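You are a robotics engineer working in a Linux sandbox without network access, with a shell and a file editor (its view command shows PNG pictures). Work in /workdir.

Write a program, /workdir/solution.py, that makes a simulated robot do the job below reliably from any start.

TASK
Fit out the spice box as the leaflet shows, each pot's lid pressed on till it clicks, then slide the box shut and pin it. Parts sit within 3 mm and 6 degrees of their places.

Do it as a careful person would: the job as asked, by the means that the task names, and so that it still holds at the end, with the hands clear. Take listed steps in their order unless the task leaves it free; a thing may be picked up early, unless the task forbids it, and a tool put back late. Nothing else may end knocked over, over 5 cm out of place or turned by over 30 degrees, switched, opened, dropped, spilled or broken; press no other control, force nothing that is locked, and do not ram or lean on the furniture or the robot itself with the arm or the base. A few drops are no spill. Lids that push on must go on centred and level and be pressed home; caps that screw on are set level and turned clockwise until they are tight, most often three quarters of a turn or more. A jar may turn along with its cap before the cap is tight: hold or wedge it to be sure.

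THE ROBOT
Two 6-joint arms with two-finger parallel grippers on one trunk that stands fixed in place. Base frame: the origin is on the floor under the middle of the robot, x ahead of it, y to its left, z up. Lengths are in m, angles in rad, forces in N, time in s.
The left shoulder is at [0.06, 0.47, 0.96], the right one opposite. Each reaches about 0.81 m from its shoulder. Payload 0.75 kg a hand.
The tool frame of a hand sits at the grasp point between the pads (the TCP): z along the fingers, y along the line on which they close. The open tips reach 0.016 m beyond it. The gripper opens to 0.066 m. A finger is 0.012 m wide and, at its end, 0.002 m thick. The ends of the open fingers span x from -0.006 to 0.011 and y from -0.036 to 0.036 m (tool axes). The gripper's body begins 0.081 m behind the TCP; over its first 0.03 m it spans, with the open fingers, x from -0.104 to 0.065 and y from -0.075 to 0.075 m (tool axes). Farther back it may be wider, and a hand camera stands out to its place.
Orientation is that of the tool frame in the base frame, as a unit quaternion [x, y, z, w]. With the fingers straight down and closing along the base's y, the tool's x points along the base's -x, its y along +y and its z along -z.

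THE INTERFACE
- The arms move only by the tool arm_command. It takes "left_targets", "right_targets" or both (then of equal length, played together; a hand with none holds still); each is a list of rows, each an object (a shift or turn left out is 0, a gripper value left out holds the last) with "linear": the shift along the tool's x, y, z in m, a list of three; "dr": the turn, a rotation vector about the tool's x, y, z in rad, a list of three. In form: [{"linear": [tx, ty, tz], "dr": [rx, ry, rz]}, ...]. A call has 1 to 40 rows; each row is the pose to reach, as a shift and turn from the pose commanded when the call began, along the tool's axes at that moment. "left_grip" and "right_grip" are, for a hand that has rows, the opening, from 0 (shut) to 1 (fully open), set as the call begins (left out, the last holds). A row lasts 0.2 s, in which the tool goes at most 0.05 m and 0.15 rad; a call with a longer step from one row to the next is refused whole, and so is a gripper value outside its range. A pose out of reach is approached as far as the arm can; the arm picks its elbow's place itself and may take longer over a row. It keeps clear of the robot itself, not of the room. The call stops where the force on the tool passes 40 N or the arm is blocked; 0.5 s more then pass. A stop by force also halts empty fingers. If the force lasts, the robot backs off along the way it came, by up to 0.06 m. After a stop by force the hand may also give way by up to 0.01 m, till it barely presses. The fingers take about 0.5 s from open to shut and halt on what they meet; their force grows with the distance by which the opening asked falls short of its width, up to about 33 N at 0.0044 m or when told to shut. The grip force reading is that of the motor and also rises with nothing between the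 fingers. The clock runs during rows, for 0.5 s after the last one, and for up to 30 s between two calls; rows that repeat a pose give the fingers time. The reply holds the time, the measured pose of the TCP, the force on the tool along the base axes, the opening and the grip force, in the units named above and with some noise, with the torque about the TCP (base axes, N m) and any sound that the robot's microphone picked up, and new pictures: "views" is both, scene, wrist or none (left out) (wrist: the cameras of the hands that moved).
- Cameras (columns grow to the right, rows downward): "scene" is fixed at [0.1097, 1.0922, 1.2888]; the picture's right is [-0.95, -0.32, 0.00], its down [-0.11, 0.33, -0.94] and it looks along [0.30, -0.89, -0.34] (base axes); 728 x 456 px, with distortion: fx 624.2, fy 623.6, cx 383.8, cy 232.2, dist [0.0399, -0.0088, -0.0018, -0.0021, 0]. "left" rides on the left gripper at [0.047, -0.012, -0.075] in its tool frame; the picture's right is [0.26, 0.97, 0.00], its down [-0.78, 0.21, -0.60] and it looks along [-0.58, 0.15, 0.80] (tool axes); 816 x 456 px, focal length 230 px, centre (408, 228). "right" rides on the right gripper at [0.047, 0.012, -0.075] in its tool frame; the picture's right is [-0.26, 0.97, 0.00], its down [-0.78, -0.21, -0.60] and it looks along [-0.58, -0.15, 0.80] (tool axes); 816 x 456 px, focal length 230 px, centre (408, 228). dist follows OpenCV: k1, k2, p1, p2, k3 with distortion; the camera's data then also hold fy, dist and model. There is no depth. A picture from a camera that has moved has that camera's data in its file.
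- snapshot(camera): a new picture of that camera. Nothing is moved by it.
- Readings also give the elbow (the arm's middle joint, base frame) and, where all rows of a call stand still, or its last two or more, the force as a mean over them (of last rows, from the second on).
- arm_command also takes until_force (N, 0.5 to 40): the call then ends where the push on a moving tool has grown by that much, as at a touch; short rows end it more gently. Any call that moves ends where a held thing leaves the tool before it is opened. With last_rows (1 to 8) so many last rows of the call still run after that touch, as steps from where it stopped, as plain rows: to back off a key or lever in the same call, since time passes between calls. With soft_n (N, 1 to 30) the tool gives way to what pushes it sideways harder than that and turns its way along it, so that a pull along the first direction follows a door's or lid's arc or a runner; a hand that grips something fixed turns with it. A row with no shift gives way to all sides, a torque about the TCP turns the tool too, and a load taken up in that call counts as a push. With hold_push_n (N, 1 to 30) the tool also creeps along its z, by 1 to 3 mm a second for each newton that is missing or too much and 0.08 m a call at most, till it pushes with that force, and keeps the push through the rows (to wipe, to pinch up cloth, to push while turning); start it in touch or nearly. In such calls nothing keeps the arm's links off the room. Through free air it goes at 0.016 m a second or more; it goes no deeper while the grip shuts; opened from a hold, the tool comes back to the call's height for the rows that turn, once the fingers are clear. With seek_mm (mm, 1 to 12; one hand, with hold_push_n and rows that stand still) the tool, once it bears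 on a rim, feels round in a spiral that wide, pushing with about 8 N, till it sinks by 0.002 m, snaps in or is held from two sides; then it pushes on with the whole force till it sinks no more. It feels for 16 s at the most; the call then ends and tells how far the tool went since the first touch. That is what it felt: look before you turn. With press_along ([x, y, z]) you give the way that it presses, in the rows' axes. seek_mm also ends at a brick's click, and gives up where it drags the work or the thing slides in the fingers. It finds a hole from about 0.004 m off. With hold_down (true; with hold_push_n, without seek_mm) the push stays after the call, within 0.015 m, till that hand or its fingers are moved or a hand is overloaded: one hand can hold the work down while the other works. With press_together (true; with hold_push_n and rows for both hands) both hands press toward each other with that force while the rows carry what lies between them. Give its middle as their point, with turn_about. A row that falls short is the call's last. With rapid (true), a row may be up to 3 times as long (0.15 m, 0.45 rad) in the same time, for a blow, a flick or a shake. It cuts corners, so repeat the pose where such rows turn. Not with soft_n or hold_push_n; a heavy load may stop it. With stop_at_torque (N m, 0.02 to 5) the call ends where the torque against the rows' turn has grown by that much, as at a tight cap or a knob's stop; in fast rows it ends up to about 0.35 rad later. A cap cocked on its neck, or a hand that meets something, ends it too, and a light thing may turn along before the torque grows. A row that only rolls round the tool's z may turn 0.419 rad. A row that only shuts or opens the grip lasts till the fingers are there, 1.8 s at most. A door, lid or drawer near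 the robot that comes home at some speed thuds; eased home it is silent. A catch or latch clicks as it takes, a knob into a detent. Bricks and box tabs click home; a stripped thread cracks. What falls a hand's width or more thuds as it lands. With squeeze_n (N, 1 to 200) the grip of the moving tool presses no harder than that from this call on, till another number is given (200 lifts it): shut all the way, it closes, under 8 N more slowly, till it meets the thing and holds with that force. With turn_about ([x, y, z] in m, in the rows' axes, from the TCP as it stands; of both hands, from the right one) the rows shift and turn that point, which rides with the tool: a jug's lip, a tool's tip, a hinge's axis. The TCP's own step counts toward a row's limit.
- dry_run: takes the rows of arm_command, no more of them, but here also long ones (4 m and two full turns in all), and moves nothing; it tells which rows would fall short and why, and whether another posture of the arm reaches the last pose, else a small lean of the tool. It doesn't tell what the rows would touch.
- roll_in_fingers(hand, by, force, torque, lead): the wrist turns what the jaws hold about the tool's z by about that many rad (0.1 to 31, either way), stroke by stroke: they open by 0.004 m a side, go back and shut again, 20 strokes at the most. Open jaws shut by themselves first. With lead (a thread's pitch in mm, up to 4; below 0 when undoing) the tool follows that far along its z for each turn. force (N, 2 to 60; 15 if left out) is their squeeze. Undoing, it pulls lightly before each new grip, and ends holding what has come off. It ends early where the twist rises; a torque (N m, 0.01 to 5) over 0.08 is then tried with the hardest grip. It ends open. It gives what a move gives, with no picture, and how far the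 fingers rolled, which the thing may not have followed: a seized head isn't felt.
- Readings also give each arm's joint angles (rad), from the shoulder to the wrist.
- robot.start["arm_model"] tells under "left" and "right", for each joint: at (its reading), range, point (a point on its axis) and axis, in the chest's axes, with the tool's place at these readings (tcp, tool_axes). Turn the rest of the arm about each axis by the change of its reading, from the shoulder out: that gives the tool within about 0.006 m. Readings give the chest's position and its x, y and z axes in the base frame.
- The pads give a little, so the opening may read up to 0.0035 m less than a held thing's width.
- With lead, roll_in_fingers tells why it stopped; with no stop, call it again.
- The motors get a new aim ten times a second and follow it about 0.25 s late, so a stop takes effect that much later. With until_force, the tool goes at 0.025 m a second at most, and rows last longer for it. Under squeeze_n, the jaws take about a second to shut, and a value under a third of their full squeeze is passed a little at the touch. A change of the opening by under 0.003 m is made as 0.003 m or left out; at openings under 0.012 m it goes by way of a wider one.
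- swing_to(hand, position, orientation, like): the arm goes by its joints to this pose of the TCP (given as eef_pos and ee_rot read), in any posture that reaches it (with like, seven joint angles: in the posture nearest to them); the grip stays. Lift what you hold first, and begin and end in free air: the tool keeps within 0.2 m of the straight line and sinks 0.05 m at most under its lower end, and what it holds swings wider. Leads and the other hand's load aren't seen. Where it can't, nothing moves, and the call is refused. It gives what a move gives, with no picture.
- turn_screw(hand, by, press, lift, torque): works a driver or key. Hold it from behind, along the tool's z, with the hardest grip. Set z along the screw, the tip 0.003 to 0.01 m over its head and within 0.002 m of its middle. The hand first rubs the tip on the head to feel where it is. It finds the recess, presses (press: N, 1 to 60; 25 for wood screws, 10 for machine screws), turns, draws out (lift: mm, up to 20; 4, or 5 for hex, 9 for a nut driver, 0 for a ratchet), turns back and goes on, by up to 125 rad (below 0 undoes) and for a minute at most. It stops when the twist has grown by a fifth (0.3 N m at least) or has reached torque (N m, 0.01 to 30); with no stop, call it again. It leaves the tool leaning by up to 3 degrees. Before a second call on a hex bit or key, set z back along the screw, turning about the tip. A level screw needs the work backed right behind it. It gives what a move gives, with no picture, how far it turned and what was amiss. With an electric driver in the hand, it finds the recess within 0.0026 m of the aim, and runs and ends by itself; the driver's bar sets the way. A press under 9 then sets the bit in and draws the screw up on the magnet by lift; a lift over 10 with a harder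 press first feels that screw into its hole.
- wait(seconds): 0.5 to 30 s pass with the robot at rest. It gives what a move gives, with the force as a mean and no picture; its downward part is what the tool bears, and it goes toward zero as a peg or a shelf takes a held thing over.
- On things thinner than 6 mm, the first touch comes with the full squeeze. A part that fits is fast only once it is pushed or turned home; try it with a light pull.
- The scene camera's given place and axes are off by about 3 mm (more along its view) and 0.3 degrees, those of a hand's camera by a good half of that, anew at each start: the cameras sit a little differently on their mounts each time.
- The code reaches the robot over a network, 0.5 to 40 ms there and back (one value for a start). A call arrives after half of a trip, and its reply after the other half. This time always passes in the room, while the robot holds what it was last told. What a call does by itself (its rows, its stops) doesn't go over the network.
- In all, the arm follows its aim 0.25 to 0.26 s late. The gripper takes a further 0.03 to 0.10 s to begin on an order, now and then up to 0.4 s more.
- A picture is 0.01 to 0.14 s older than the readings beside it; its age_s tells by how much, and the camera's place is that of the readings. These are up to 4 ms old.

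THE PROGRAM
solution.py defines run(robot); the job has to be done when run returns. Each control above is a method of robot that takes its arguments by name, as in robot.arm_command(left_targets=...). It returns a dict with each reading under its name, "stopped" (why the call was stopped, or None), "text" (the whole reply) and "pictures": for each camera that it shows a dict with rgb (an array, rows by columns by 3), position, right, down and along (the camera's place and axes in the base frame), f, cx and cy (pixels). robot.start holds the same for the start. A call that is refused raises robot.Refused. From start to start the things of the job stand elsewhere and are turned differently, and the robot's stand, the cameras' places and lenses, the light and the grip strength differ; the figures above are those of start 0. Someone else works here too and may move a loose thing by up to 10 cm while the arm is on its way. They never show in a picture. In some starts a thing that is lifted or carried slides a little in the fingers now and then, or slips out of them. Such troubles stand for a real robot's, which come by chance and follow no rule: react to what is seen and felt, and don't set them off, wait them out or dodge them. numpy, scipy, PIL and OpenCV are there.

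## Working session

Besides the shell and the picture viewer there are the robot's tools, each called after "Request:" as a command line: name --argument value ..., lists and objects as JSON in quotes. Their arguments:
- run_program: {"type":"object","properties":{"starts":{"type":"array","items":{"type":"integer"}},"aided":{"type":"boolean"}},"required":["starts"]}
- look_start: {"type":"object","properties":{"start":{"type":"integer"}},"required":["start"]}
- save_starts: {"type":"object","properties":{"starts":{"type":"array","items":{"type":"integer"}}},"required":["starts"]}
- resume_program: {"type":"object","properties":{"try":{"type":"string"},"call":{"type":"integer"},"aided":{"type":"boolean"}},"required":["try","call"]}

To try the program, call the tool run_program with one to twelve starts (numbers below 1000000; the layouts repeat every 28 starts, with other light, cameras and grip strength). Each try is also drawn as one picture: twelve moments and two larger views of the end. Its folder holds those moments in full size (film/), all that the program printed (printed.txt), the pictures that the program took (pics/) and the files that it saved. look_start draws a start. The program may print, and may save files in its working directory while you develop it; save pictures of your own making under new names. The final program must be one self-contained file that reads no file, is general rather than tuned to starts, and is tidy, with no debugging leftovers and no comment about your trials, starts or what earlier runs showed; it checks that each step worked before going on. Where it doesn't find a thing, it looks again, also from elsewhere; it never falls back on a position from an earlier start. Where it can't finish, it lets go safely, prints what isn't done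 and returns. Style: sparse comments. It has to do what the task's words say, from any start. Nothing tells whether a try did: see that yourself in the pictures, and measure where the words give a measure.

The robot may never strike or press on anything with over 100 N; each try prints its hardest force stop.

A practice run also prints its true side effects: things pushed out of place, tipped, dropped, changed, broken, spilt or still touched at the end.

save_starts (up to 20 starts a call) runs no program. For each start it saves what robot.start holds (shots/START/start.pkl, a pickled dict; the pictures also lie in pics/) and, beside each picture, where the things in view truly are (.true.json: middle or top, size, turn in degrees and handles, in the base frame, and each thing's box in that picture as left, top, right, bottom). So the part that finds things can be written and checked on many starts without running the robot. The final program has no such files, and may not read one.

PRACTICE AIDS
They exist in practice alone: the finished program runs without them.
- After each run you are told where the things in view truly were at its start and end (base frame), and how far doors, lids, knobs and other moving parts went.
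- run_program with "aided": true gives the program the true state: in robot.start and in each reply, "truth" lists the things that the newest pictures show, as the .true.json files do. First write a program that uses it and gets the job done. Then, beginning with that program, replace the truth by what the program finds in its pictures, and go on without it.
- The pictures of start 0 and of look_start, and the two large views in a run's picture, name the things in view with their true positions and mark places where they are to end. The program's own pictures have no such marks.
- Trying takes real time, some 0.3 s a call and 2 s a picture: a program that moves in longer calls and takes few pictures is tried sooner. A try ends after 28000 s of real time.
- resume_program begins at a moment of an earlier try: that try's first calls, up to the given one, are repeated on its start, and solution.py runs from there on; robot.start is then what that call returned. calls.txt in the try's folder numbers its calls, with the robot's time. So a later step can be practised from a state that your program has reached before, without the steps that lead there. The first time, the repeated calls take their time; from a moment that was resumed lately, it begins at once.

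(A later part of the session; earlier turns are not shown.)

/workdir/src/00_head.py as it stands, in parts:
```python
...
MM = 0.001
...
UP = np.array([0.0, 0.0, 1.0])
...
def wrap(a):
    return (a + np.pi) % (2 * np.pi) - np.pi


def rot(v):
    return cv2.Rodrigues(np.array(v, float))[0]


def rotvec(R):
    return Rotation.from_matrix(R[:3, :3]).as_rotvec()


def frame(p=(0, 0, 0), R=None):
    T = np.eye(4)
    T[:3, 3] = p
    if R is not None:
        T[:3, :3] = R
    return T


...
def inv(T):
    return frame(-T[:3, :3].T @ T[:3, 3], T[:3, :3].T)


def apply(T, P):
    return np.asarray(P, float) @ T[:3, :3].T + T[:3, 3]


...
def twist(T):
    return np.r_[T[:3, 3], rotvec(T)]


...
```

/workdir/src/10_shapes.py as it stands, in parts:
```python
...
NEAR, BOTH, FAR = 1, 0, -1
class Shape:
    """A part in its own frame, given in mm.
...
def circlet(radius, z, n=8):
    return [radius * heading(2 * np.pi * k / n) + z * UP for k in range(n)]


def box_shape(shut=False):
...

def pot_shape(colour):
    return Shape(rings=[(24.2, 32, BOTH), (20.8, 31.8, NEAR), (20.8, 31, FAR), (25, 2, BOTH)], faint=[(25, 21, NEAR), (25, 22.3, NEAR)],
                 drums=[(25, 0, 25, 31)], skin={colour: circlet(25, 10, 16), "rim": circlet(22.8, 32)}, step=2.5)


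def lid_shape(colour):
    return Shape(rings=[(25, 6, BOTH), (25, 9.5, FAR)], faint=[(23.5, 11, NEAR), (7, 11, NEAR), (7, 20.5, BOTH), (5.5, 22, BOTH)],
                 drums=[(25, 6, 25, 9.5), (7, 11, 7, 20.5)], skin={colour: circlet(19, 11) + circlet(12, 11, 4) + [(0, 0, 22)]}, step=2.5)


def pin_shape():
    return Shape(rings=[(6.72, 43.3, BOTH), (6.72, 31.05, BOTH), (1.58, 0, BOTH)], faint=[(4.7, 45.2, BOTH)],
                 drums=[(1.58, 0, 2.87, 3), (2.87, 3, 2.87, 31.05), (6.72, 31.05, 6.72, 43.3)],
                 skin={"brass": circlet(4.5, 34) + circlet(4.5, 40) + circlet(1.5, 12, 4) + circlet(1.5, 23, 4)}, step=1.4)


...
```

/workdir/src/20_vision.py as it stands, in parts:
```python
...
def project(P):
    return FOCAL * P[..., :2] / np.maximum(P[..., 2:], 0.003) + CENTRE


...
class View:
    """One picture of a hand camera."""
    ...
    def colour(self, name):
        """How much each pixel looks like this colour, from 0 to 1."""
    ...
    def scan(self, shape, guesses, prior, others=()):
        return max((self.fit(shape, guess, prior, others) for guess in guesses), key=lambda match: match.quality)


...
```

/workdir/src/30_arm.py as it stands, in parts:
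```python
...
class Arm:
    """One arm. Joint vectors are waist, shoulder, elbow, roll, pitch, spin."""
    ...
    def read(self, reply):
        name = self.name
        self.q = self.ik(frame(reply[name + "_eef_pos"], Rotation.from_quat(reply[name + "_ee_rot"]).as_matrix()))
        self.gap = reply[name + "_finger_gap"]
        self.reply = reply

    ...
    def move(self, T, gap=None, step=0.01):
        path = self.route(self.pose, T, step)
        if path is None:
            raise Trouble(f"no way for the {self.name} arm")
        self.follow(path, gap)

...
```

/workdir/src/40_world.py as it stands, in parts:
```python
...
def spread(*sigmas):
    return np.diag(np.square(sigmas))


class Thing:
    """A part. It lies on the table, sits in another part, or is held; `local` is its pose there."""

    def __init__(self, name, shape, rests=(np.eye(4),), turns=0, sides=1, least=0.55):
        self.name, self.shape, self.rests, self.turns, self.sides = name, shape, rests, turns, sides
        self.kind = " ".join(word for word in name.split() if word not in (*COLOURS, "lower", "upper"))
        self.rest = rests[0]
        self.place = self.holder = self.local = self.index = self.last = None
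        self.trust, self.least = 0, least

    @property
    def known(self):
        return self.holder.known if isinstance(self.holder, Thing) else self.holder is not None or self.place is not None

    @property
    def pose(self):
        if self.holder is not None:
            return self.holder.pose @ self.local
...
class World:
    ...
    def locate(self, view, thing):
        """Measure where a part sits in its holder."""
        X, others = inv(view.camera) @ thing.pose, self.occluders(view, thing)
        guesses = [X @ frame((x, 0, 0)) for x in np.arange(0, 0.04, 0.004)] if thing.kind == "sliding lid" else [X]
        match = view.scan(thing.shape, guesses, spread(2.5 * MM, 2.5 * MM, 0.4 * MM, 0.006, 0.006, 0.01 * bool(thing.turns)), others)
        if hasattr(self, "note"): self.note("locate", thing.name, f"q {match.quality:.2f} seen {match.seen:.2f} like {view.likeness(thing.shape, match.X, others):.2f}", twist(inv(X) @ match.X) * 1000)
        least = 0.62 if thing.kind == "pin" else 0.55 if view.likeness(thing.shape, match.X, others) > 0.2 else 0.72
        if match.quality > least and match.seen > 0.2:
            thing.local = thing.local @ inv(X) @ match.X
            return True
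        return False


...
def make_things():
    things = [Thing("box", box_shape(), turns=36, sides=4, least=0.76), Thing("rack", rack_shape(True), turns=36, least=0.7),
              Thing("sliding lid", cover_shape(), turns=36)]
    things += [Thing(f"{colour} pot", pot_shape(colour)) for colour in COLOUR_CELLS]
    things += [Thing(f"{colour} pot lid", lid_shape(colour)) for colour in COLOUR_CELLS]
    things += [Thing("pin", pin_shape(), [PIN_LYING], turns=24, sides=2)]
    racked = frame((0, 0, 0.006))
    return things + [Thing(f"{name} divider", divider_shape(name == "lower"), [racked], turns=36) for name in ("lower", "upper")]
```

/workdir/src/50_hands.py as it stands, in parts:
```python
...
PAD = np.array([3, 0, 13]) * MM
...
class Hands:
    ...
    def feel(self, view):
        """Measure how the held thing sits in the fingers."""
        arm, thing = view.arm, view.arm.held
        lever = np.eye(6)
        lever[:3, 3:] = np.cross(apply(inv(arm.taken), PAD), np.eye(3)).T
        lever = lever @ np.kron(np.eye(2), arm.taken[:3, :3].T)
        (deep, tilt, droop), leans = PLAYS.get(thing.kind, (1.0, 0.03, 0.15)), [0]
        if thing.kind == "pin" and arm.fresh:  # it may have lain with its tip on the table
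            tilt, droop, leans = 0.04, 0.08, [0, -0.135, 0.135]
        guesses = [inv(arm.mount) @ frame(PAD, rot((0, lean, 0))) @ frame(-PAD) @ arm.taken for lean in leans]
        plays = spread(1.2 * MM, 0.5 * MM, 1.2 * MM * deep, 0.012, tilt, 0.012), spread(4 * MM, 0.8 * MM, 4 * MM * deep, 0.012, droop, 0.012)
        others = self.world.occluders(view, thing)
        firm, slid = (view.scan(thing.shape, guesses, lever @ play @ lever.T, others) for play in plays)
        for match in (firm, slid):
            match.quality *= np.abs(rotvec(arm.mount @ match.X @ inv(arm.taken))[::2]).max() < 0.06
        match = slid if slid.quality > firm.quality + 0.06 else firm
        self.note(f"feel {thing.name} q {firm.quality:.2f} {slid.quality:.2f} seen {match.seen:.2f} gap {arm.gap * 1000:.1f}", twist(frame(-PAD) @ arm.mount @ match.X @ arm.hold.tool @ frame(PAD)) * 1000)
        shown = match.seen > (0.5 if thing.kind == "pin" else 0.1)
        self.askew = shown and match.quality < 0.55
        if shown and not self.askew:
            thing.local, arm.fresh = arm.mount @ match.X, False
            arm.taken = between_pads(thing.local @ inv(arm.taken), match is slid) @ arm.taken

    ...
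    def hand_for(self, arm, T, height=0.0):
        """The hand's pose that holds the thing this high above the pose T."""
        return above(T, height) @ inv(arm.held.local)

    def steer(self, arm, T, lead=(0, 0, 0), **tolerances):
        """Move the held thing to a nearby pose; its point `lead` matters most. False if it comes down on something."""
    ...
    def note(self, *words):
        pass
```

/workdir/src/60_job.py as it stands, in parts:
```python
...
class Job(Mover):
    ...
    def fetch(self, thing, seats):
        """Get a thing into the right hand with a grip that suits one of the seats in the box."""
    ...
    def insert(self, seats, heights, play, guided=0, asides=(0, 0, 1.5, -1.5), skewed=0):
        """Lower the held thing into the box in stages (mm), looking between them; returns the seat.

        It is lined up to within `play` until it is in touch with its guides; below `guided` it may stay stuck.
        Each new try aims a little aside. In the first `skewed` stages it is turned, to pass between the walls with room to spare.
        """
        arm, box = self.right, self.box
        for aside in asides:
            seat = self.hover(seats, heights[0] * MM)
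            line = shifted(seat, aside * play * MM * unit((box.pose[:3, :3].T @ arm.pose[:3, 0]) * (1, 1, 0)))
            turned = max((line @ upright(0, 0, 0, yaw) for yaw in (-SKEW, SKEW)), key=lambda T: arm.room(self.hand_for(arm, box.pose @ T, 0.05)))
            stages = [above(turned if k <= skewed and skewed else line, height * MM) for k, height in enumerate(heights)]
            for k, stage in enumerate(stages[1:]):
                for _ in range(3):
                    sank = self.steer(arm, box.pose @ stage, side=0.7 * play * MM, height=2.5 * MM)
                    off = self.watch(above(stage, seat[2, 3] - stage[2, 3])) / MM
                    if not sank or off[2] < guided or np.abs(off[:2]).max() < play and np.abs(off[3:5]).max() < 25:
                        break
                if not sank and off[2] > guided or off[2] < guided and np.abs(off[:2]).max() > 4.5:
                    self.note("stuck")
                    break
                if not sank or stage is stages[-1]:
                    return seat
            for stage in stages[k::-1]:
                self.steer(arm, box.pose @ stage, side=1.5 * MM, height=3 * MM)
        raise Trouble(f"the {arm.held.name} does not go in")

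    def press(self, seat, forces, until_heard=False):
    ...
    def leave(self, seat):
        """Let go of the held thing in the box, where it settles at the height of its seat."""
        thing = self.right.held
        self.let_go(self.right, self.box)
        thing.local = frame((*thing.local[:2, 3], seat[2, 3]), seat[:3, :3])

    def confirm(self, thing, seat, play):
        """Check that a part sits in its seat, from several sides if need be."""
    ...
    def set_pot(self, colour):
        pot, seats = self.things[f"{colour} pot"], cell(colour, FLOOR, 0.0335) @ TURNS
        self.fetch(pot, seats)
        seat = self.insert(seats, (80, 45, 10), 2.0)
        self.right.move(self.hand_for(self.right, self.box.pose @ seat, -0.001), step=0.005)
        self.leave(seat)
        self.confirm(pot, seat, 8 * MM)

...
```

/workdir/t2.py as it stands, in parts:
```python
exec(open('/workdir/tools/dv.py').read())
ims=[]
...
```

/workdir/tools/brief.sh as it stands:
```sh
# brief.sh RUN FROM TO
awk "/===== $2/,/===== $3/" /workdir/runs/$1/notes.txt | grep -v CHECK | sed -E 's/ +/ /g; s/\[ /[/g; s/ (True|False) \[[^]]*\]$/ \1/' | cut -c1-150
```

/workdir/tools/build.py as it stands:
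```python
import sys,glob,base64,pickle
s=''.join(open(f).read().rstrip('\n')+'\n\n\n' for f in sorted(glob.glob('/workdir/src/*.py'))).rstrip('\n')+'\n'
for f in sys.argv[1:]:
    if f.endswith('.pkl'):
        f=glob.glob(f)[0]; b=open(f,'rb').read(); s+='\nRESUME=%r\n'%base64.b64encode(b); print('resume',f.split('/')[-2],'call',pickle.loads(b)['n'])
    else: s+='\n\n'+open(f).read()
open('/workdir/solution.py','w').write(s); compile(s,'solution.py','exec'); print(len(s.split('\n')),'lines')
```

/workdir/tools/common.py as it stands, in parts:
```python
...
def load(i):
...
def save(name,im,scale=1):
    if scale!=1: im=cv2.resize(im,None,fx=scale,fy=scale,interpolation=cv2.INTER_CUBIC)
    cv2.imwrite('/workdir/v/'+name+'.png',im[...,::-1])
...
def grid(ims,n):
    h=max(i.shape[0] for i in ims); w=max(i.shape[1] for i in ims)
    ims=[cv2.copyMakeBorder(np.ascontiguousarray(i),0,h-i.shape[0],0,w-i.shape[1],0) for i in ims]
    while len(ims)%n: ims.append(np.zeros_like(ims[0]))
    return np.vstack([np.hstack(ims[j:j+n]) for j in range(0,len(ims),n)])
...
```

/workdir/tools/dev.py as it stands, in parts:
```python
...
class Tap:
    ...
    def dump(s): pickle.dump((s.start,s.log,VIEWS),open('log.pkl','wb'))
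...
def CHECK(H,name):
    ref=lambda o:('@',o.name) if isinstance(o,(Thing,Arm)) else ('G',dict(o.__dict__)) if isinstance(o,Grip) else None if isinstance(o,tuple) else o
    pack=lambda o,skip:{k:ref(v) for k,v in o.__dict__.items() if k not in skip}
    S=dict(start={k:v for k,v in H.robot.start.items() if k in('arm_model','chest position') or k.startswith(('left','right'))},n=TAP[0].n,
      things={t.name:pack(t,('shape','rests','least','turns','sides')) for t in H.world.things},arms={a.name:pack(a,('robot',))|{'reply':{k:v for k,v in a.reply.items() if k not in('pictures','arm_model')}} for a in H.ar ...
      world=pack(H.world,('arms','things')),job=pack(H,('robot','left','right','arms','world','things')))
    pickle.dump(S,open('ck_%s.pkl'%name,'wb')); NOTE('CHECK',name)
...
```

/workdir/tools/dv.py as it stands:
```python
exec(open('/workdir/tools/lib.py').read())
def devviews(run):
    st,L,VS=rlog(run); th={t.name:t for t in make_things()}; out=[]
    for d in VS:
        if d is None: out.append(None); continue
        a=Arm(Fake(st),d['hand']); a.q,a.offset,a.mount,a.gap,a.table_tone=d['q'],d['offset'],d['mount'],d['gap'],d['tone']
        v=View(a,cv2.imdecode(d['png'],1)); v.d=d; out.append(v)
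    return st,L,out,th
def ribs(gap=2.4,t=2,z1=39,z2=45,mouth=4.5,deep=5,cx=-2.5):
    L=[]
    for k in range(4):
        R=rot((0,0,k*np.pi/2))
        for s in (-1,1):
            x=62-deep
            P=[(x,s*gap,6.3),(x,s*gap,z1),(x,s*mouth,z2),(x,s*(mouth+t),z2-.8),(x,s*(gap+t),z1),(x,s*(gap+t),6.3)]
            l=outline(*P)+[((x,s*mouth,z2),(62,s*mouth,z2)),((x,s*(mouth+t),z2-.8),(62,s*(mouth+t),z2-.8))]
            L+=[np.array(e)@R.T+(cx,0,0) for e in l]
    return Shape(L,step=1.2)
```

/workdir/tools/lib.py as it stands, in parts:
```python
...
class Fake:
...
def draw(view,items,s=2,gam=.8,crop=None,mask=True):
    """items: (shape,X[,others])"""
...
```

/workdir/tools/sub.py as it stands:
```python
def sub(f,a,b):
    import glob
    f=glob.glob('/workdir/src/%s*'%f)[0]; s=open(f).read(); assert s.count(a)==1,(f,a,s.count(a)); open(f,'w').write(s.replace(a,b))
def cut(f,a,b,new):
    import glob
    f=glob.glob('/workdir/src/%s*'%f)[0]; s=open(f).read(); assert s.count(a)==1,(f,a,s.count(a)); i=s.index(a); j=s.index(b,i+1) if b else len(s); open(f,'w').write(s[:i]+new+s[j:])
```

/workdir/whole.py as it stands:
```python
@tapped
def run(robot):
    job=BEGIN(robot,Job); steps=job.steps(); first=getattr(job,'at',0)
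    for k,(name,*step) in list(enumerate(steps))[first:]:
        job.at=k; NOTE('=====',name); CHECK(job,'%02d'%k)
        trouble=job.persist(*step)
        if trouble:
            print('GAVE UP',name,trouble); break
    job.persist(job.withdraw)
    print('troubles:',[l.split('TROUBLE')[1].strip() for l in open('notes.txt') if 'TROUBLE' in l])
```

```bash
cd /workdir; export OMP_NUM_THREADS=1 OPENBLAS_NUM_THREADS=1; grep -h "locate pin q" runs/0[12]*/notes.txt | awk '{print $6,$8,$10}' | sort | awk '{printf "%s; ", $0}' | fold -w 200 | head;  grep -h "locate sliding lid q" runs/0[12]*/notes.txt | awk '{print $7,$9,$11}' | sort | awk '{printf "%s; ", $0}' | fold -w 200 | head; bash tools/brief.sh 020_start125 "pin it" "xx" | grep -v "track" | head -90
```

```text
0.21 0.56 0.29; 0.31 0.58 0.53; 0.31 0.60 0.52; 0.32 0.58 0.59; 0.33 0.58 0.79; 0.34 0.56 0.09; 0.34 0.58 0.43; 0.34 0.58 0.51; 0.34 0.59 0.51; 0.34 0.60 0.77; 0.35 0.58 0.54; 0.35 0.58 0.62; 0.35 0.5
8 0.64; 0.36 0.58 0.52; 0.36 0.58 0.56; 0.37 0.58 0.55; 0.37 0.58 0.55; 0.37 0.58 0.70; 0.37 0.60 0.46; 0.37 0.60 0.66; 0.38 0.55 0.11; 0.38 0.58 0.68; 0.38 0.59 0.54; 0.39 0.58 0.45; 0.40 0.58 0.52; 
0.40 0.58 0.76; 0.40 0.60 0.59; 0.40 0.61 0.64; 0.41 0.58 0.61; 0.41 0.59 0.74; 0.41 0.60 0.74; 0.41 0.61 0.58; 0.42 0.58 0.59; 0.43 0.58 0.50; 0.43 0.58 0.51; 0.43 0.59 0.38; 0.44 0.59 0.33; 0.44 0.6
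0 0.52; 0.45 0.58 0.34; 0.45 0.58 0.76; 0.45 0.59 0.58; 0.45 0.60 0.53; 0.46 0.59 0.34; 0.46 0.59 0.70; 0.47 0.58 0.35; 0.47 0.58 0.54; 0.48 0.58 0.57; 0.48 0.59 0.75; 0.51 0.58 0.72; 0.52 0.41 0.89; 
0.55 0.59 0.76; 0.56 0.59 0.62; 0.59 0.59 0.57; 0.62 0.57 0.43; 0.63 0.43 0.22; 0.65 0.57 0.49; 0.67 0.48 0.58; 0.67 0.58 0.51; 0.71 0.57 0.30; 0.72 0.44 0.39; 0.72 0.45 0.37; 0.76 0.46 0.46; 0.77 0.4
4 0.49; 0.80 0.46 0.50; 0.84 0.49 0.74; 0.63 0.58 0.89; 0.66 0.58 0.88; 0.68 0.57 0.89; 0.72 0.54 0.79; 0.73 0.52 0.89; 0.75 0.65 0.91; 0.76 0.58 0.96; 0.76 0.64 0.97; 0.76 0.75 0.84; 0.76 0.75 0.85; 0.77 0.58 0.95; 0.79 0.56 0.87; 0.79 0.5
8 0.86; 0.79 0.61 0.97; 0.81 0.50 0.94; 0.82 0.57 0.75; 0.84 0.48 0.86; 0.85 0.60 0.97; 0.87 0.41 0.00; 0.87 0.45 0.82; 0.87 0.50 0.92; 0.89 0.51 0.94; 0.89 0.58 0.62; 0.90 0.49 0.87; [648 v180] ===== pin it
[649 v180] fetch pin (np.float64(0.68), 0.6)
[651 v181] take pin True
[653 v182] take pin True
[655 v182] err [-0.1 -0.2 -0. 0.2 -2.5 1.9]
[656 v182] gap 12.5 [-0.2 -0.6 0.1 -2.6 0. 1.1]
[658 v183] feel pin q 0.82 0.82 seen 0.63 gap 12.5 [0.4 -0.2 -0.8 3. -88. -3.6]
[661 v184] feel pin q 0.77 0.77 seen 0.63 gap 12.5 [0.1 -0.1 -0. 4.1 -90.3 -5.3]
[666 v185] feel pin q 0.78 0.78 seen 0.63 gap 12.5 [0.2 -0. -0.2 5.4 -91.8 -7.1]
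[666 v185] rel [-0.6 0.1 36.5 -2.6 -14.6 1.4] True
[669 v186] feel pin q 0.79 0.79 seen 0.63 gap 12.5 [0.2 -0. -0.2 6.7 -92.4 -8.9]
[669 v186] rel [-0.5 -0.6 32.3 0. 4.7 -5.1] True
[671 v187] feel pin q 0.73 0.73 seen 0.62 gap 12.5 [-0.4 -0.3 -1.2 14.1 -87.6 -18.4]
[671 v187] rel [5.3 0.7 30.9 -0.7 -15.8 -1.5] True
[671 v187] stuck
[676 v188] feel pin q 0.76 0.76 seen 0.63 gap 12.5 [-0.8 -0.4 -0.4 11.2 -87.1 -14.4]
[679 v189] feel pin q 0.76 0.77 seen 0.62 gap 12.5 [-0.9 -0.3 -0.2 13.2 -87.3 -17. ]
[679 v189] rel [1.3 -0.5 35.8 -1.8 -5.8 -13.3] True
[684 v190] feel pin q 0.73 0.73 seen 0.62 gap 12.5 [-0.8 -0.3 -0.4 13.4 -86.7 -17.3]
[684 v190] rel [0.5 0.1 37.2 10.1 4.5 -2.7] True
[686 v191] feel pin q 0.75 0.76 seen 0.63 gap 12.5 [-0.6 -0.3 -0.8 11.9 -84.4 -15.3]
[686 v191] rel [-0.9 0.2 32.2 6.3 6.7 -3.9] True
[688 v192] feel pin q 0.57 0.61 seen 0.56 gap 12.5 [-0.1 -0.5 -0.4 15.7 -85.7 -20. ]
[688 v192] rel [4.1 0.5 29.6 -0.7 -20.9 -0.1] True
[688 v192] stuck
[692 v193] feel pin q 0.57 0.69 seen 0.63 gap 12.5 [-0.4 -0.2 -3.8 12.2 -84.5 -16.1]
[695 v194] feel pin q 0.61 0.68 seen 0.62 gap 12.5 [-0.9 -0.3 -3. 15.1 -84.2 -20.3]
[695 v194] rel [0. -0.5 34.3 -6. 0.4 3. ] True
[697 v195] feel pin q 0.61 0.67 seen 0.62 gap 12.5 [-0.9 -0.3 -3.1 15.5 -83.5 -20.8]
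[697 v195] rel [-0.3 -0.3 34.1 1.7 3.7 -3.2] True
[699 v196] feel pin q 0.63 0.60 seen 0.52 gap 12.5 [0.3 -0.4 -3.7 17.9 -83. -24.2]
[699 v196] rel [3.5 0.9 29. 1.9 -21. -3. ] True
[699 v196] stuck
[705 v197] feel pin q 0.51 0.50 seen 0.63 gap 12.5 [0.4 -0.4 -4. 7.5 -86. -10.6]
[710 v198] feel pin q 0.53 0.53 seen 0.62 gap 12.5 [0.1 -0.4 -3.6 14.3 -86.3 -19.6]
[710 v198] rel [0. 0.7 36.2 1.2 -10.4 1.2] True
[713 v199] feel pin q 0.53 0.51 seen 0.62 gap 12.5 [0.3 -0.5 -4. 14.3 -85.7 -19.8]
[713 v199] rel [-0.8 0.1 33. 5.1 5.2 -2.9] True
[718 v200] feel pin q 0.49 0.57 seen 0.48 gap 12.5 [3. -0.1 -9.3 10.9 -83.6 -14.7]
[718 v200] rel [-0.7 0.6 22.4 -3.7 -1.9 -3.2] True
[724 v201] feel pin q 0.58 0.59 seen 0.32 gap 12.5 [-0.4 -0.4 -3.9 2.8 -85.1 -4.3]
[724 v201] rel [-0.3 3.6 10.1 0. -2.4 -4.4] True
[729 v202] feel pin q 0.55 0.54 seen 0.23 gap 12.5 [-0.3 0. -3.9 1. -85.2 -1.3]
[729 v202] rel [-2.9 5.2 3.3 -4.6 6.1 2.7] True
[729 v202] stuck
[735 v202] TROUBLE the pin does not go in
[737 v203] feel pin q 0.46 0.48 seen 0.63 gap 12.5 [0.2 -0.4 -4.8 16.4 -82.9 -22.5]
[740 v204] feel pin q 0.42 0.50 seen 0.62 gap 12.5 [2.2 0. -8.5 19. -83.1 -25.4]
[744 v204] fetch pin (np.float64(0.68), 0.6)
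[746 v205] take pin True
[747 v205] fetch pin (np.float64(0.68), 0.6)
[749 v206] take pin True
[752 v207] take pin True
[755 v207] err [0.6 0. 0.3 3.2 0.6 4.5]
[756 v207] gap 12.5 [-1.1 -0.2 0.3 2.8 5.2 0.2]
[758 v208] feel pin q 0.83 0.84 seen 0.72 gap 12.5 [1.9 -0.5 0.8 8.8 -114. -12.3]
[761 v209] feel pin q 0.85 0.87 seen 0.72 gap 12.5 [1.9 -0.4 1.1 7.4 -118.8 -9.6]
[765 v210] feel pin q 0.81 0.82 seen 0.72 gap 12.5 [2.3 -0.3 0.3 7.2 -118.5 -9.4]
[765 v210] rel [-1.7 -0.2 35.4 -2.5 -5.8 -0.7] True
[768 v211] feel pin q 0.85 0.85 seen 0.72 gap 12.5 [2. -0.4 0.9 6.9 -124.1 -9. ]
[768 v211] rel [0.7 1.8 37.8 3.4 -2. 3.6] True
[771 v212] feel pin q 0.85 0.86 seen 0.71 gap 12.5 [2. -0.4 0.7 5.8 -128.7 -7.5]
[771 v212] rel [-0.5 -0.6 36.9 -1.2 0.3 -4.1] True
[776 v213] feel pin q 0.79 0.80 seen 0.72 gap 12.5 [2.4 -0.3 -0.1 5.4 -128. -6.9]
[776 v213] rel [-1.3 0. 33.4 -7. -2.6 -1.8] True
[782 v214] feel pin q 0.78 0.79 seen 0.72 gap 12.5 [2.5 -0.2 -0.2 4. -127.6 -5.2]
[782 v214] rel [-0.9 0.3 34.8 3.5 4. -2.8] True
[786 v215] feel pin q 0.79 0.77 seen 0.54 gap 12.5 [2.6 -0.2 -0.4 2.3 -128.4 -3.1]
[786 v215] rel [0.2 -0.1 22.1 3.4 -9.1 -5.4] True
[789 v216] feel pin q 0.78 0.84 seen 0.37 gap 12.5 [1.9 -0.4 1. 1.2 -128.4 -1.6]
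[789 v216] rel [-0.4 0.6 9.7 4.7 -1.3 -6.8] True
[791 v217] feel pin q 0.78 0.79 seen 0.28 gap 12.5 [2.4 -0. -0.1 0.2 -128.4 -0.3]
[791 v217] rel [-0.4 0.5 0. 3.7 4. 0.2] True
[792 v217] push 2 [0.1 -0.2 -0.1 -5.1 -1.8 -0.2]
[793 v217] push 5 [0.2 -0.2 0.1 -10.6 0.4 8.3]
[795 v218] feel pin q 0.79 0.79 seen 0.26 gap 12.2 [2.4 0. -0.1 -0.3 -128.3 0.4]
[795 v218] rel [-0.3 0.5 -0.1 5.1 4.6 -5.5] True
[798 v219] locate pin q 0.67 seen 0.58 like 0.51 [0.8 0.3 0.2 -3. 0.6 -0. ]
[798 v219] confirm pin True
[799 v219] real 1066 s
```

```bash
cd /workdir; for f in runs/01[6-9]*/notes.txt runs/020*/notes.txt; do awk '/===== pin it/,/xx/' $f | sed -E 's/\[ +/[/g; s/ +/ /g' | awk -v r=$(basename $(dirname $f)) '/feel pin/{s=s" "int($(NF-1))} /\] gap/{s=s" |"} /stuck/{s=s" S"} /confirm pin True/{s=s" OK"} END{if(s)print r,s}' | cut -c1-220; done
```

```text
017_start84  | 0 5 | 29 23 25 35 0 -5 106 -27
017_start96  | 5 -12 | 6 1 9 14 42 S 6 -2 -3 -8 3 25 24
019_start112  | -15 -6 | -67 -80 -91 -76 9 -127 -184 -180 -102 OK
019_start114  | -38 -22 | -65 -116 -57 -62 -58 -94 -152 -211 -3 -308 -366 OK
019_start115  | 25 -77 | 57 127 7 113 114 86 257 272 232 236 240 243 218 OK
019_start116  | 13 6 | 106 82 99 105 116 110 105 105 111 112 108 | 4 -58 -43 -2 -72 -77 S -5 -83 -82 -6 -80 -70 S -7 -75 -75 -6 -57 S -58 -49 -52 -83 -88 -87 -74 -79 91 56 -62 OK
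019_start117  | -5 -20 | 50 105 104 102 101 100 97 100 90 105
019_start120  | -17 -37 | -76 -74 -114 -68 1 -85 1 -88 -99 -67 9 -82 -63 S -72 -89 -84 -81 -100 -12 -180 -171 -286 OK OK
019_start122  | 81 9 83 116 111 119 107 120 -3 101 -88 | 7 -55 -56 -100 -7 -112 -157 1 -136 -143 OK
019_start123  | 105 120 125 128 122 114 131 130 S 133 140 137 128 125 117 0 OK
020_start124  | 18 18 | 24 -4 16 14 12 12 -1 12 11 OK
020_start125  | -88 -90 -91 -92 -87 S -87 -17 -86 -84 -20 S -84 -84 -83 -83 S -86 -86 -85 -83 -85 -85 S -82 -83 | -114 -118 -118 -9 -128 -128 -127 -128 -128 -128 -128 OK
020_start128  | 28 20 14 12 3 12 11 10 OK
```

```bash
cd /workdir; export OMP_NUM_THREADS=1 OPENBLAS_NUM_THREADS=1; cat > /tmp/a.py <<'E'
exec(open('/workdir/tools/dv.py').read())
np.set_printoptions(suppress=True,linewidth=170,precision=1)
st,L,V,th=devviews('020_start125')
ims=[]
for k in (186,187,191,192,214,215):
    v=V[k]; X=v.d['X']['box']; D=v.d['X']['pin']
    print(k,'cam in box',inv(X)[:3,3]*1000, 'tip',(inv(X)@D)[:3,3]*1000, 'axis',(inv(X)@D)[:3,2]*1000)
    im=draw(v,[(th['pin'].shape,D),(box_shape(True),X)],5,.7,crop=(tuple(project(apply(D,(0,0,.012)))),540,480),mask=False)
    cv2.putText(im,'v%d'%k,(5,20),0,.7,(255,255,255),2); ims.append(im)
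save('a',grid(ims,3))
E
python3 /tmp/a.py
```

```text
186 cam in box [128.9  81.  138.5] tip [66.2  0.7 76.3] axis [  -2.4   -4.  1000. ]
187 cam in box [127.3  76.3 133.5] tip [64.4 -4.9 74.9] axis [  8.5  13.3 999.9]
191 cam in box [129.5  81.3 137. ] tip [67.1  0.7 76.2] axis [  -8.8   -2.7 1000. ]
192 cam in box [128.2  78.2 132.3] tip [64.9 -3.8 73.6] axis [ 11.1  17.7 999.8]
214 cam in box [128.6  78.9 146. ] tip [67.2  0.6 78.8] axis [  -5.    -1.8 1000. ]
215 cam in box [128.2  78.5 132. ] tip [66.3 -0.1 66.1] axis [   1.6    9.5 1000. ]
```

View /workdir/v/a.png

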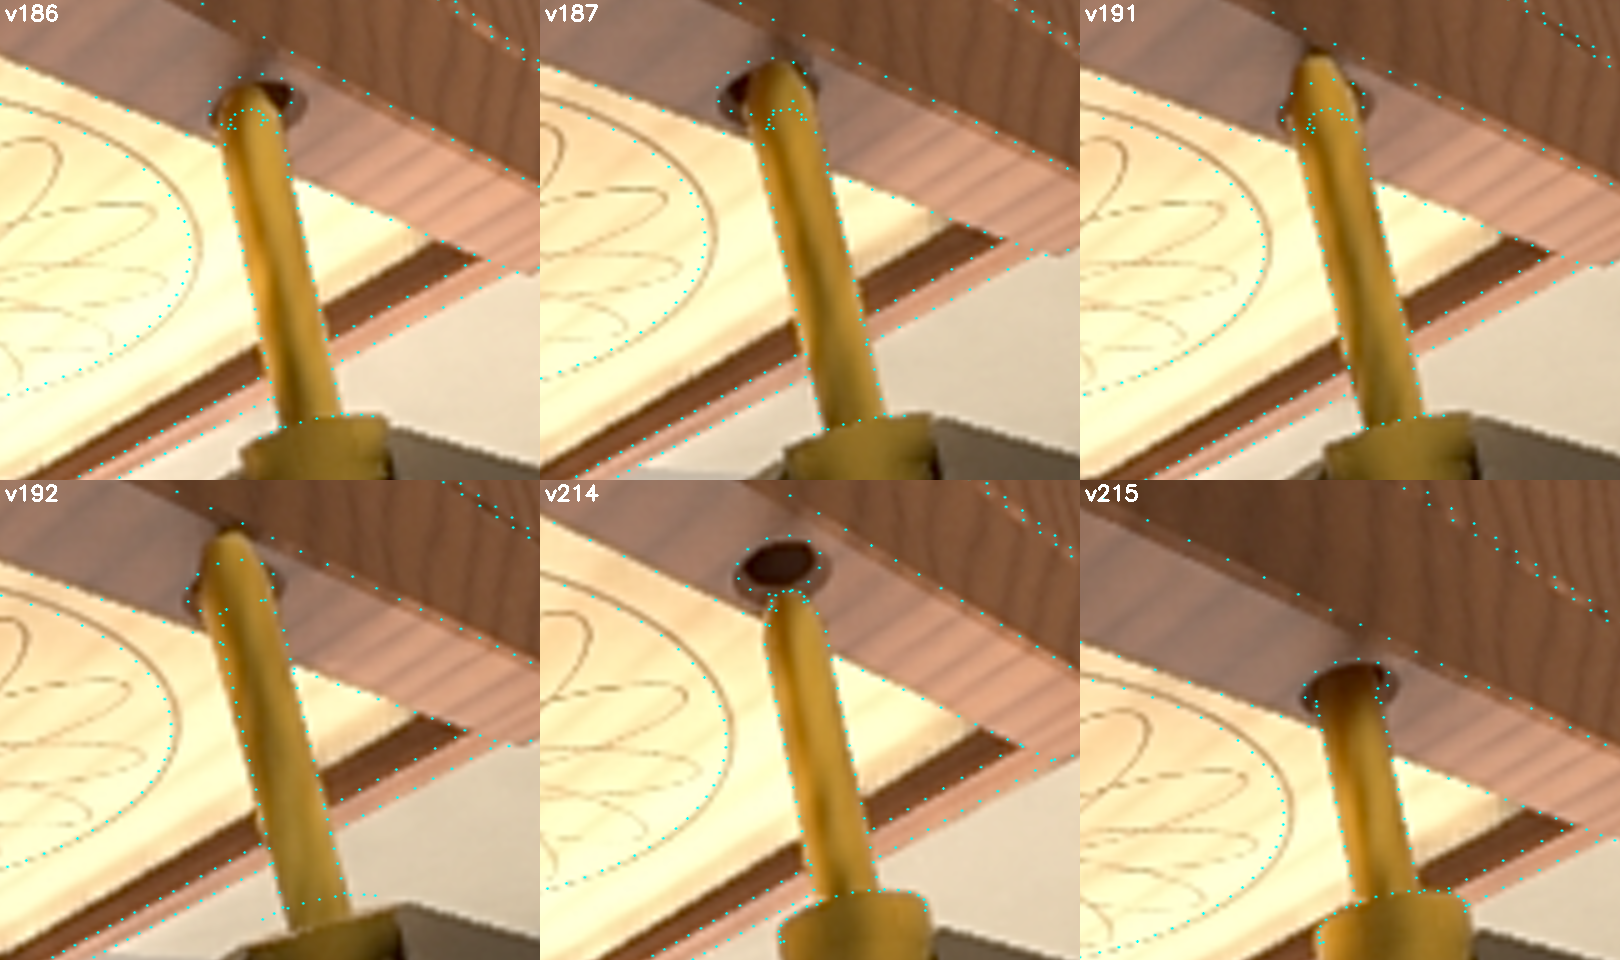

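```bash
cd /workdir; export OMP_NUM_THREADS=1 OPENBLAS_NUM_THREADS=1; cat > /tmp/a.py <<'E'
exec(open('/workdir/tools/dv.py').read())
import glob,re,pickle
np.set_printoptions(suppress=True,linewidth=170,precision=1)
out=[]
for f in sorted(glob.glob('/workdir/runs/0[12]*/notes.txt')):
    ks=[int(m.group(1)) for m in re.finditer(r'v(\d+)\] feel pin',open(f).read())]
    if not ks: continue
    try: st,L,V,th=devviews(f.split('/')[-2])
    except Exception as e: continue
    for k in ks:
        if k-1 not in ks:
            out.append((f.split('/')[-2],k,st,[V[j].d for j in (k-1,k,k+1) if j<len(V)]))
pickle.dump(out,open('/tmp/pins.pkl','wb')); print(len(out))
E
python3 /tmp/a.py; cat > /tmp/b.py <<'E'
exec(open('/workdir/tools/dv.py').read())
import pickle
np.set_printoptions(suppress=True,linewidth=170,precision=1)
def mk(st,d):
    a=Arm(Fake(st),d['hand']); a.q,a.offset,a.mount,a.gap,a.table_tone=d['q'],d['offset'],d['mount'],d['gap'],d['tone']
    v=View(a,cv2.imdecode(d['png'],1)); v.d=d; return v
def tipres(v,X):
    s=np.arange(-12,12,.1)*MM; u=project(apply(X,np.outer(s,UP)))
    b=cv2.remap(v.colour('brass'),np.float32(u[:,0:1]),np.float32(u[:,1:2]),cv2.INTER_LINEAR)[:,0]
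    return s[np.argmin(np.cumsum(b-.5))]*1000
def shape(n):
    return Shape(rings=[(6.72, 43.3, BOTH), (6.72, 31.05, BOTH)]+[(1.58, 0, BOTH)]*n, faint=[(4.7, 45.2, BOTH)],drums=[(1.58, 0, 2.87, 3), (2.87, 3, 2.87, 31.05), (6.72, 31.05, 6.72, 43.3)],step=1.4)
for run,k,st,ds in pickle.load(open('/tmp/pins.pkl','rb')):
    v0,v=mk(st,ds[0]),mk(st,ds[1]); m=v.arm.mount
    loc=m@v.d['X']['pin']
    # nominal taken: remove tilt relative to the lying pin
    ax=(m@v0.d['X']['pin'])[:3,2] if 'pin' in v0.d['X'] else None
    if ax is None: continue
    tilt=np.arctan2(loc[0,2],loc[2,2])-np.arctan2(ax[0],ax[2]); tilt=wrap(tilt)
    taken=frame(PAD,rot((0,-tilt,0)))@frame(-PAD)@loc
    lever=np.eye(6); lever[:3,3:]=np.cross(apply(inv(taken),PAD),np.eye(3)).T; lever=lever@np.kron(np.eye(2),taken[:3,:3].T)
    s='%s v%d was %4.0f res %4.1f'%(run,k,tilt*1000,tipres(v,v.d['X']['pin']))
    for n,leans,sg in ((1,(0,-.135,.135),.04),(4,(0,-.135,.135),.04),(4,np.arange(-3,4)*.06,.03),(8,np.arange(-3,4)*.06,.03)):
        g=[inv(m)@frame(PAD,rot((0,l,0)))@frame(-PAD)@taken for l in leans]
        r=v.scan(shape(n),g,lever@spread(1.2*MM,.5*MM,1.2*MM,.012,sg,.012)@lever.T)
        s+=' | %4.0f q %.2f res %4.1f'%(rotvec(m@r.X@inv(taken))[1]*1000,r.quality,tipres(v,r.X))
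    print(s)
E
python3 /tmp/b.py
```

```text
25
017_start84 v186 was    5 res  0.7 |   -1 q 0.80 res  2.3 |    8 q 0.86 res  2.2 |   11 q 0.87 res  2.2 |   15 q 0.90 res  2.2
017_start84 v190 was   29 res -0.8 |  -34 q 0.89 res -1.1 |  -31 q 0.87 res -1.1 |  -43 q 0.88 res -1.1 |  -49 q 0.87 res -1.1
017_start96 v174 was   13 res 11.9 |   42 q 0.86 res 11.9 |   31 q 0.86 res 11.9 |   28 q 0.86 res 11.9 |   19 q 0.87 res 11.9
017_start96 v178 was   39 res -0.8 |   -3 q 0.87 res -0.9 |   -5 q 0.86 res -1.0 |   -5 q 0.86 res -1.0 |   -6 q 0.86 res -1.0
019_start112 v170 was  -20 res  1.8 |    9 q 0.82 res  1.9 |   15 q 0.89 res  1.9 |   17 q 0.89 res  1.8 |   20 q 0.92 res  1.8
019_start112 v174 was  -71 res -1.3 | -114 q 0.85 res -1.3 | -116 q 0.87 res -1.4 | -136 q 0.87 res -1.5 | -136 q 0.89 res -1.5
019_start114 v171 was  -41 res -0.7 |   16 q 0.88 res -0.7 |   -2 q 0.88 res -0.7 |    7 q 0.88 res -0.7 |    3 q 0.90 res -0.7
019_start114 v175 was  -75 res -1.3 | -112 q 0.88 res -1.2 | -134 q 0.87 res -1.4 | -140 q 0.86 res -1.5 | -142 q 0.85 res -1.5
019_start115 v178 was   27 res -1.6 |   22 q 0.70 res -1.4 |   21 q 0.67 res -1.5 |   31 q 0.68 res -1.5 |   29 q 0.66 res -1.5
019_start115 v183 was   56 res -0.9 |   68 q 0.84 res -0.8 |   67 q 0.83 res -0.8 |   56 q 0.83 res -0.8 |   54 q 0.82 res -0.8
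019_start116 v187 was   15 res  8.6 |   31 q 0.81 res  8.6 |   34 q 0.79 res  8.6 |   31 q 0.79 res  8.6 |    8 q 0.77 res  8.8
019_start116 v192 was  114 res -0.9 |   51 q 0.80 res -0.9 |   50 q 0.81 res -0.9 |   45 q 0.81 res -1.0 |   44 q 0.83 res -1.0
019_start116 v205 was  -41 res -1.1 |  -88 q 0.87 res -1.1 |  -88 q 0.87 res -1.1 |  -89 q 0.88 res -1.1 |  -80 q 0.88 res -1.1
019_start117 v168 was   -8 res 11.9 |   25 q 0.83 res 11.9 |  -15 q 0.84 res 11.9 |   26 q 0.84 res 11.9 |  -19 q 0.86 res 11.9
019_start117 v172 was   46 res -1.0 |   61 q 0.79 res -0.8 |   57 q 0.79 res -0.9 |   10 q 0.80 res -1.0 |    9 q 0.79 res -1.0
019_start120 v177 was  -11 res 11.9 |   15 q 0.87 res 11.9 |    5 q 0.88 res 11.9 |    4 q 0.88 res 11.9 |   -6 q 0.89 res 11.9
019_start120 v181 was  -73 res -1.3 | -105 q 0.85 res -1.3 | -107 q 0.81 res -1.4 | -115 q 0.81 res -1.4 | -107 q 0.79 res -1.4
019_start122 v175 was   80 res -0.9 |   45 q 0.88 res -0.8 |   44 q 0.86 res -0.9 |   41 q 0.86 res -0.9 |   52 q 0.85 res -0.9
019_start122 v188 was  -59 res -1.1 | -114 q 0.89 res -1.2 | -112 q 0.89 res -1.2 | -120 q 0.89 res -1.2 | -119 q 0.89 res -1.2
019_start123 v182 was  106 res -0.9 |   79 q 0.82 res -0.8 |   55 q 0.81 res -0.9 |   63 q 0.81 res -0.9 |   48 q 0.80 res -0.9
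020_start124 v200 was   17 res 11.9 |   14 q 0.90 res 11.9 |   15 q 0.89 res 11.9 |   14 q 0.89 res 11.9 |   15 q 0.88 res 11.9
020_start124 v204 was   23 res -1.1 |   29 q 0.87 res -1.1 |   26 q 0.87 res -1.1 |   15 q 0.86 res -1.2 |   22 q 0.86 res -1.1
020_start125 v183 was  -93 res -3.1 |  -95 q 0.83 res -3.0 |    0 q 0.82 res -1.0 |    0 q 0.82 res -1.0 |    0 q 0.81 res -1.0
020_start125 v208 was -110 res -0.9 | -102 q 0.83 res -1.0 | -108 q 0.83 res -1.1 | -111 q 0.83 res -1.1 | -113 q 0.83 res -1.2
020_start128 v193 was   22 res  4.2 |   25 q 0.83 res  4.2 |   10 q 0.81 res  4.3 |   12 q 0.81 res  4.3 |   12 q 0.79 res  4.3
```

```bash
cd /workdir; cat > /tmp/e.py <<'E'
exec(open('/workdir/tools/sub.py').read())
cut('10','def pot_shape(','def lid_shape(','''POT_RIM = [(24.2, 32, BOTH), (20.8, 31.8, NEAR), (20.8, 31, FAR)]


def pot_shape(colour):
    return Shape(rings=[*POT_RIM, (25, 2, BOTH)], faint=[(25, 21, NEAR), (25, 22.3, NEAR)],
                 drums=[(25, 0, 25, 31)], skin={colour: circlet(25, 10, 16), "rim": circlet(22.8, 32)}, step=2.5)


def rim_shape():
    return Shape(rings=POT_RIM, skin={"rim": circlet(22.8, 32)}, step=2.5)


''')
sub('10','''def pin_shape():
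    return Shape(rings=[(6.72, 43.3, BOTH), (6.72, 31.05, BOTH), (1.58, 0, BOTH)], faint''','''def pin_shape(tip_weight=1):
    return Shape(rings=[(6.72, 43.3, BOTH), (6.72, 31.05, BOTH), *[(1.58, 0, BOTH)] * tip_weight], faint''')
sub('40','''    """A part. It lies on the table, sits in another part, or is held; `local` is its pose there."""

    def __init__(self, name, shape, rests=(np.eye(4),), turns=0, sides=1, least=0.55):
        self.name, self.shape, self.rests, self.turns, self.sides = name, shape, rests, turns, sides
''','''    """A part. It lies on the table, sits in another part, or is held; `local` is its pose there.

    `in_hand` and `in_box` are the shapes to measure it by in those places.
    """

    def __init__(self, name, shape, rests=(np.eye(4),), turns=0, sides=1, least=0.55, in_hand=None, in_box=None):
        self.name, self.shape, self.rests, self.turns, self.sides = name, shape, rests, turns, sides
        self.in_hand, self.in_box = in_hand or shape, in_box or shape
''')
sub('40','pot_shape(colour)) for','pot_shape(colour), in_box=rim_shape()) for')
sub('40','turns=24, sides=2)]','turns=24, sides=2, in_hand=pin_shape(4))]')
cut('40','        match = view.scan(thing.shape, guesses, spread(2.5','            thing.local = thing.local @ inv(X)','''        match = view.scan(thing.in_box, guesses, spread(2.5 * MM, 2.5 * MM, 0.4 * MM, 0.006, 0.006, 0.01 * bool(thing.turns)), others)
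        likeness = 0.17 if thing.kind == "pin" else min(view.likeness(thing.in_box, match.X, others), 0.5)
        if hasattr(self, "note"): self.note("locate", thing.name, f"q {match.quality:.2f} seen {match.seen:.2f} like {likeness:.2f}", twist(inv(X) @ match.X) * 1000)
        if match.quality + 0.4 * likeness > 0.69 and match.seen > 0.2:
''')
sub('50','''            tilt, droop, leans = 0.04, 0.08, [0, -0.135, 0.135]''','''            tilt, droop, leans = 0.03, 0.03, 0.065 * np.arange(-2, 3)''')
sub('50','# it may have lain with its tip on the table','# it may have lain with its tip on the table, or been knocked')
sub('50','view.scan(thing.shape, guesses, lever','view.scan(thing.in_hand, guesses, lever')
sub('60','''                self.steer(arm, box.pose @ stage, side=1.5 * MM, height=3 * MM)
''','''                self.steer(arm, box.pose @ stage, side=1.5 * MM, height=3 * MM)
            arm.fresh = True
''')
sub('60','''        self.fetch(pot, seats)
        seat = self.insert(seats, (80, 45, 10), 2.0)
        self.right.move(self.hand_for(self.right, self.box.pose @ seat, -0.001), step=0.005)
        self.leave(seat)
        self.confirm(pot, seat, 8 * MM)''','''        if pot.holder is not self.box:
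            self.fetch(pot, seats)
            seat = self.insert(seats, (80, 45, 10), 2.0)
            self.right.move(self.hand_for(self.right, self.box.pose @ seat, -0.001), step=0.005)
            self.leave(seat)
        self.confirm(pot, seats[0], 8 * MM)''')
E
python3 /tmp/e.py; sed -i "s/pack(t,('shape','rests','least','turns','sides'))/pack(t,('shape','rests','least','turns','sides','in_hand','in_box'))/" tools/dev.py; python3 tools/build.py tools/dev.py whole.py
```

```text
1905 lines
```

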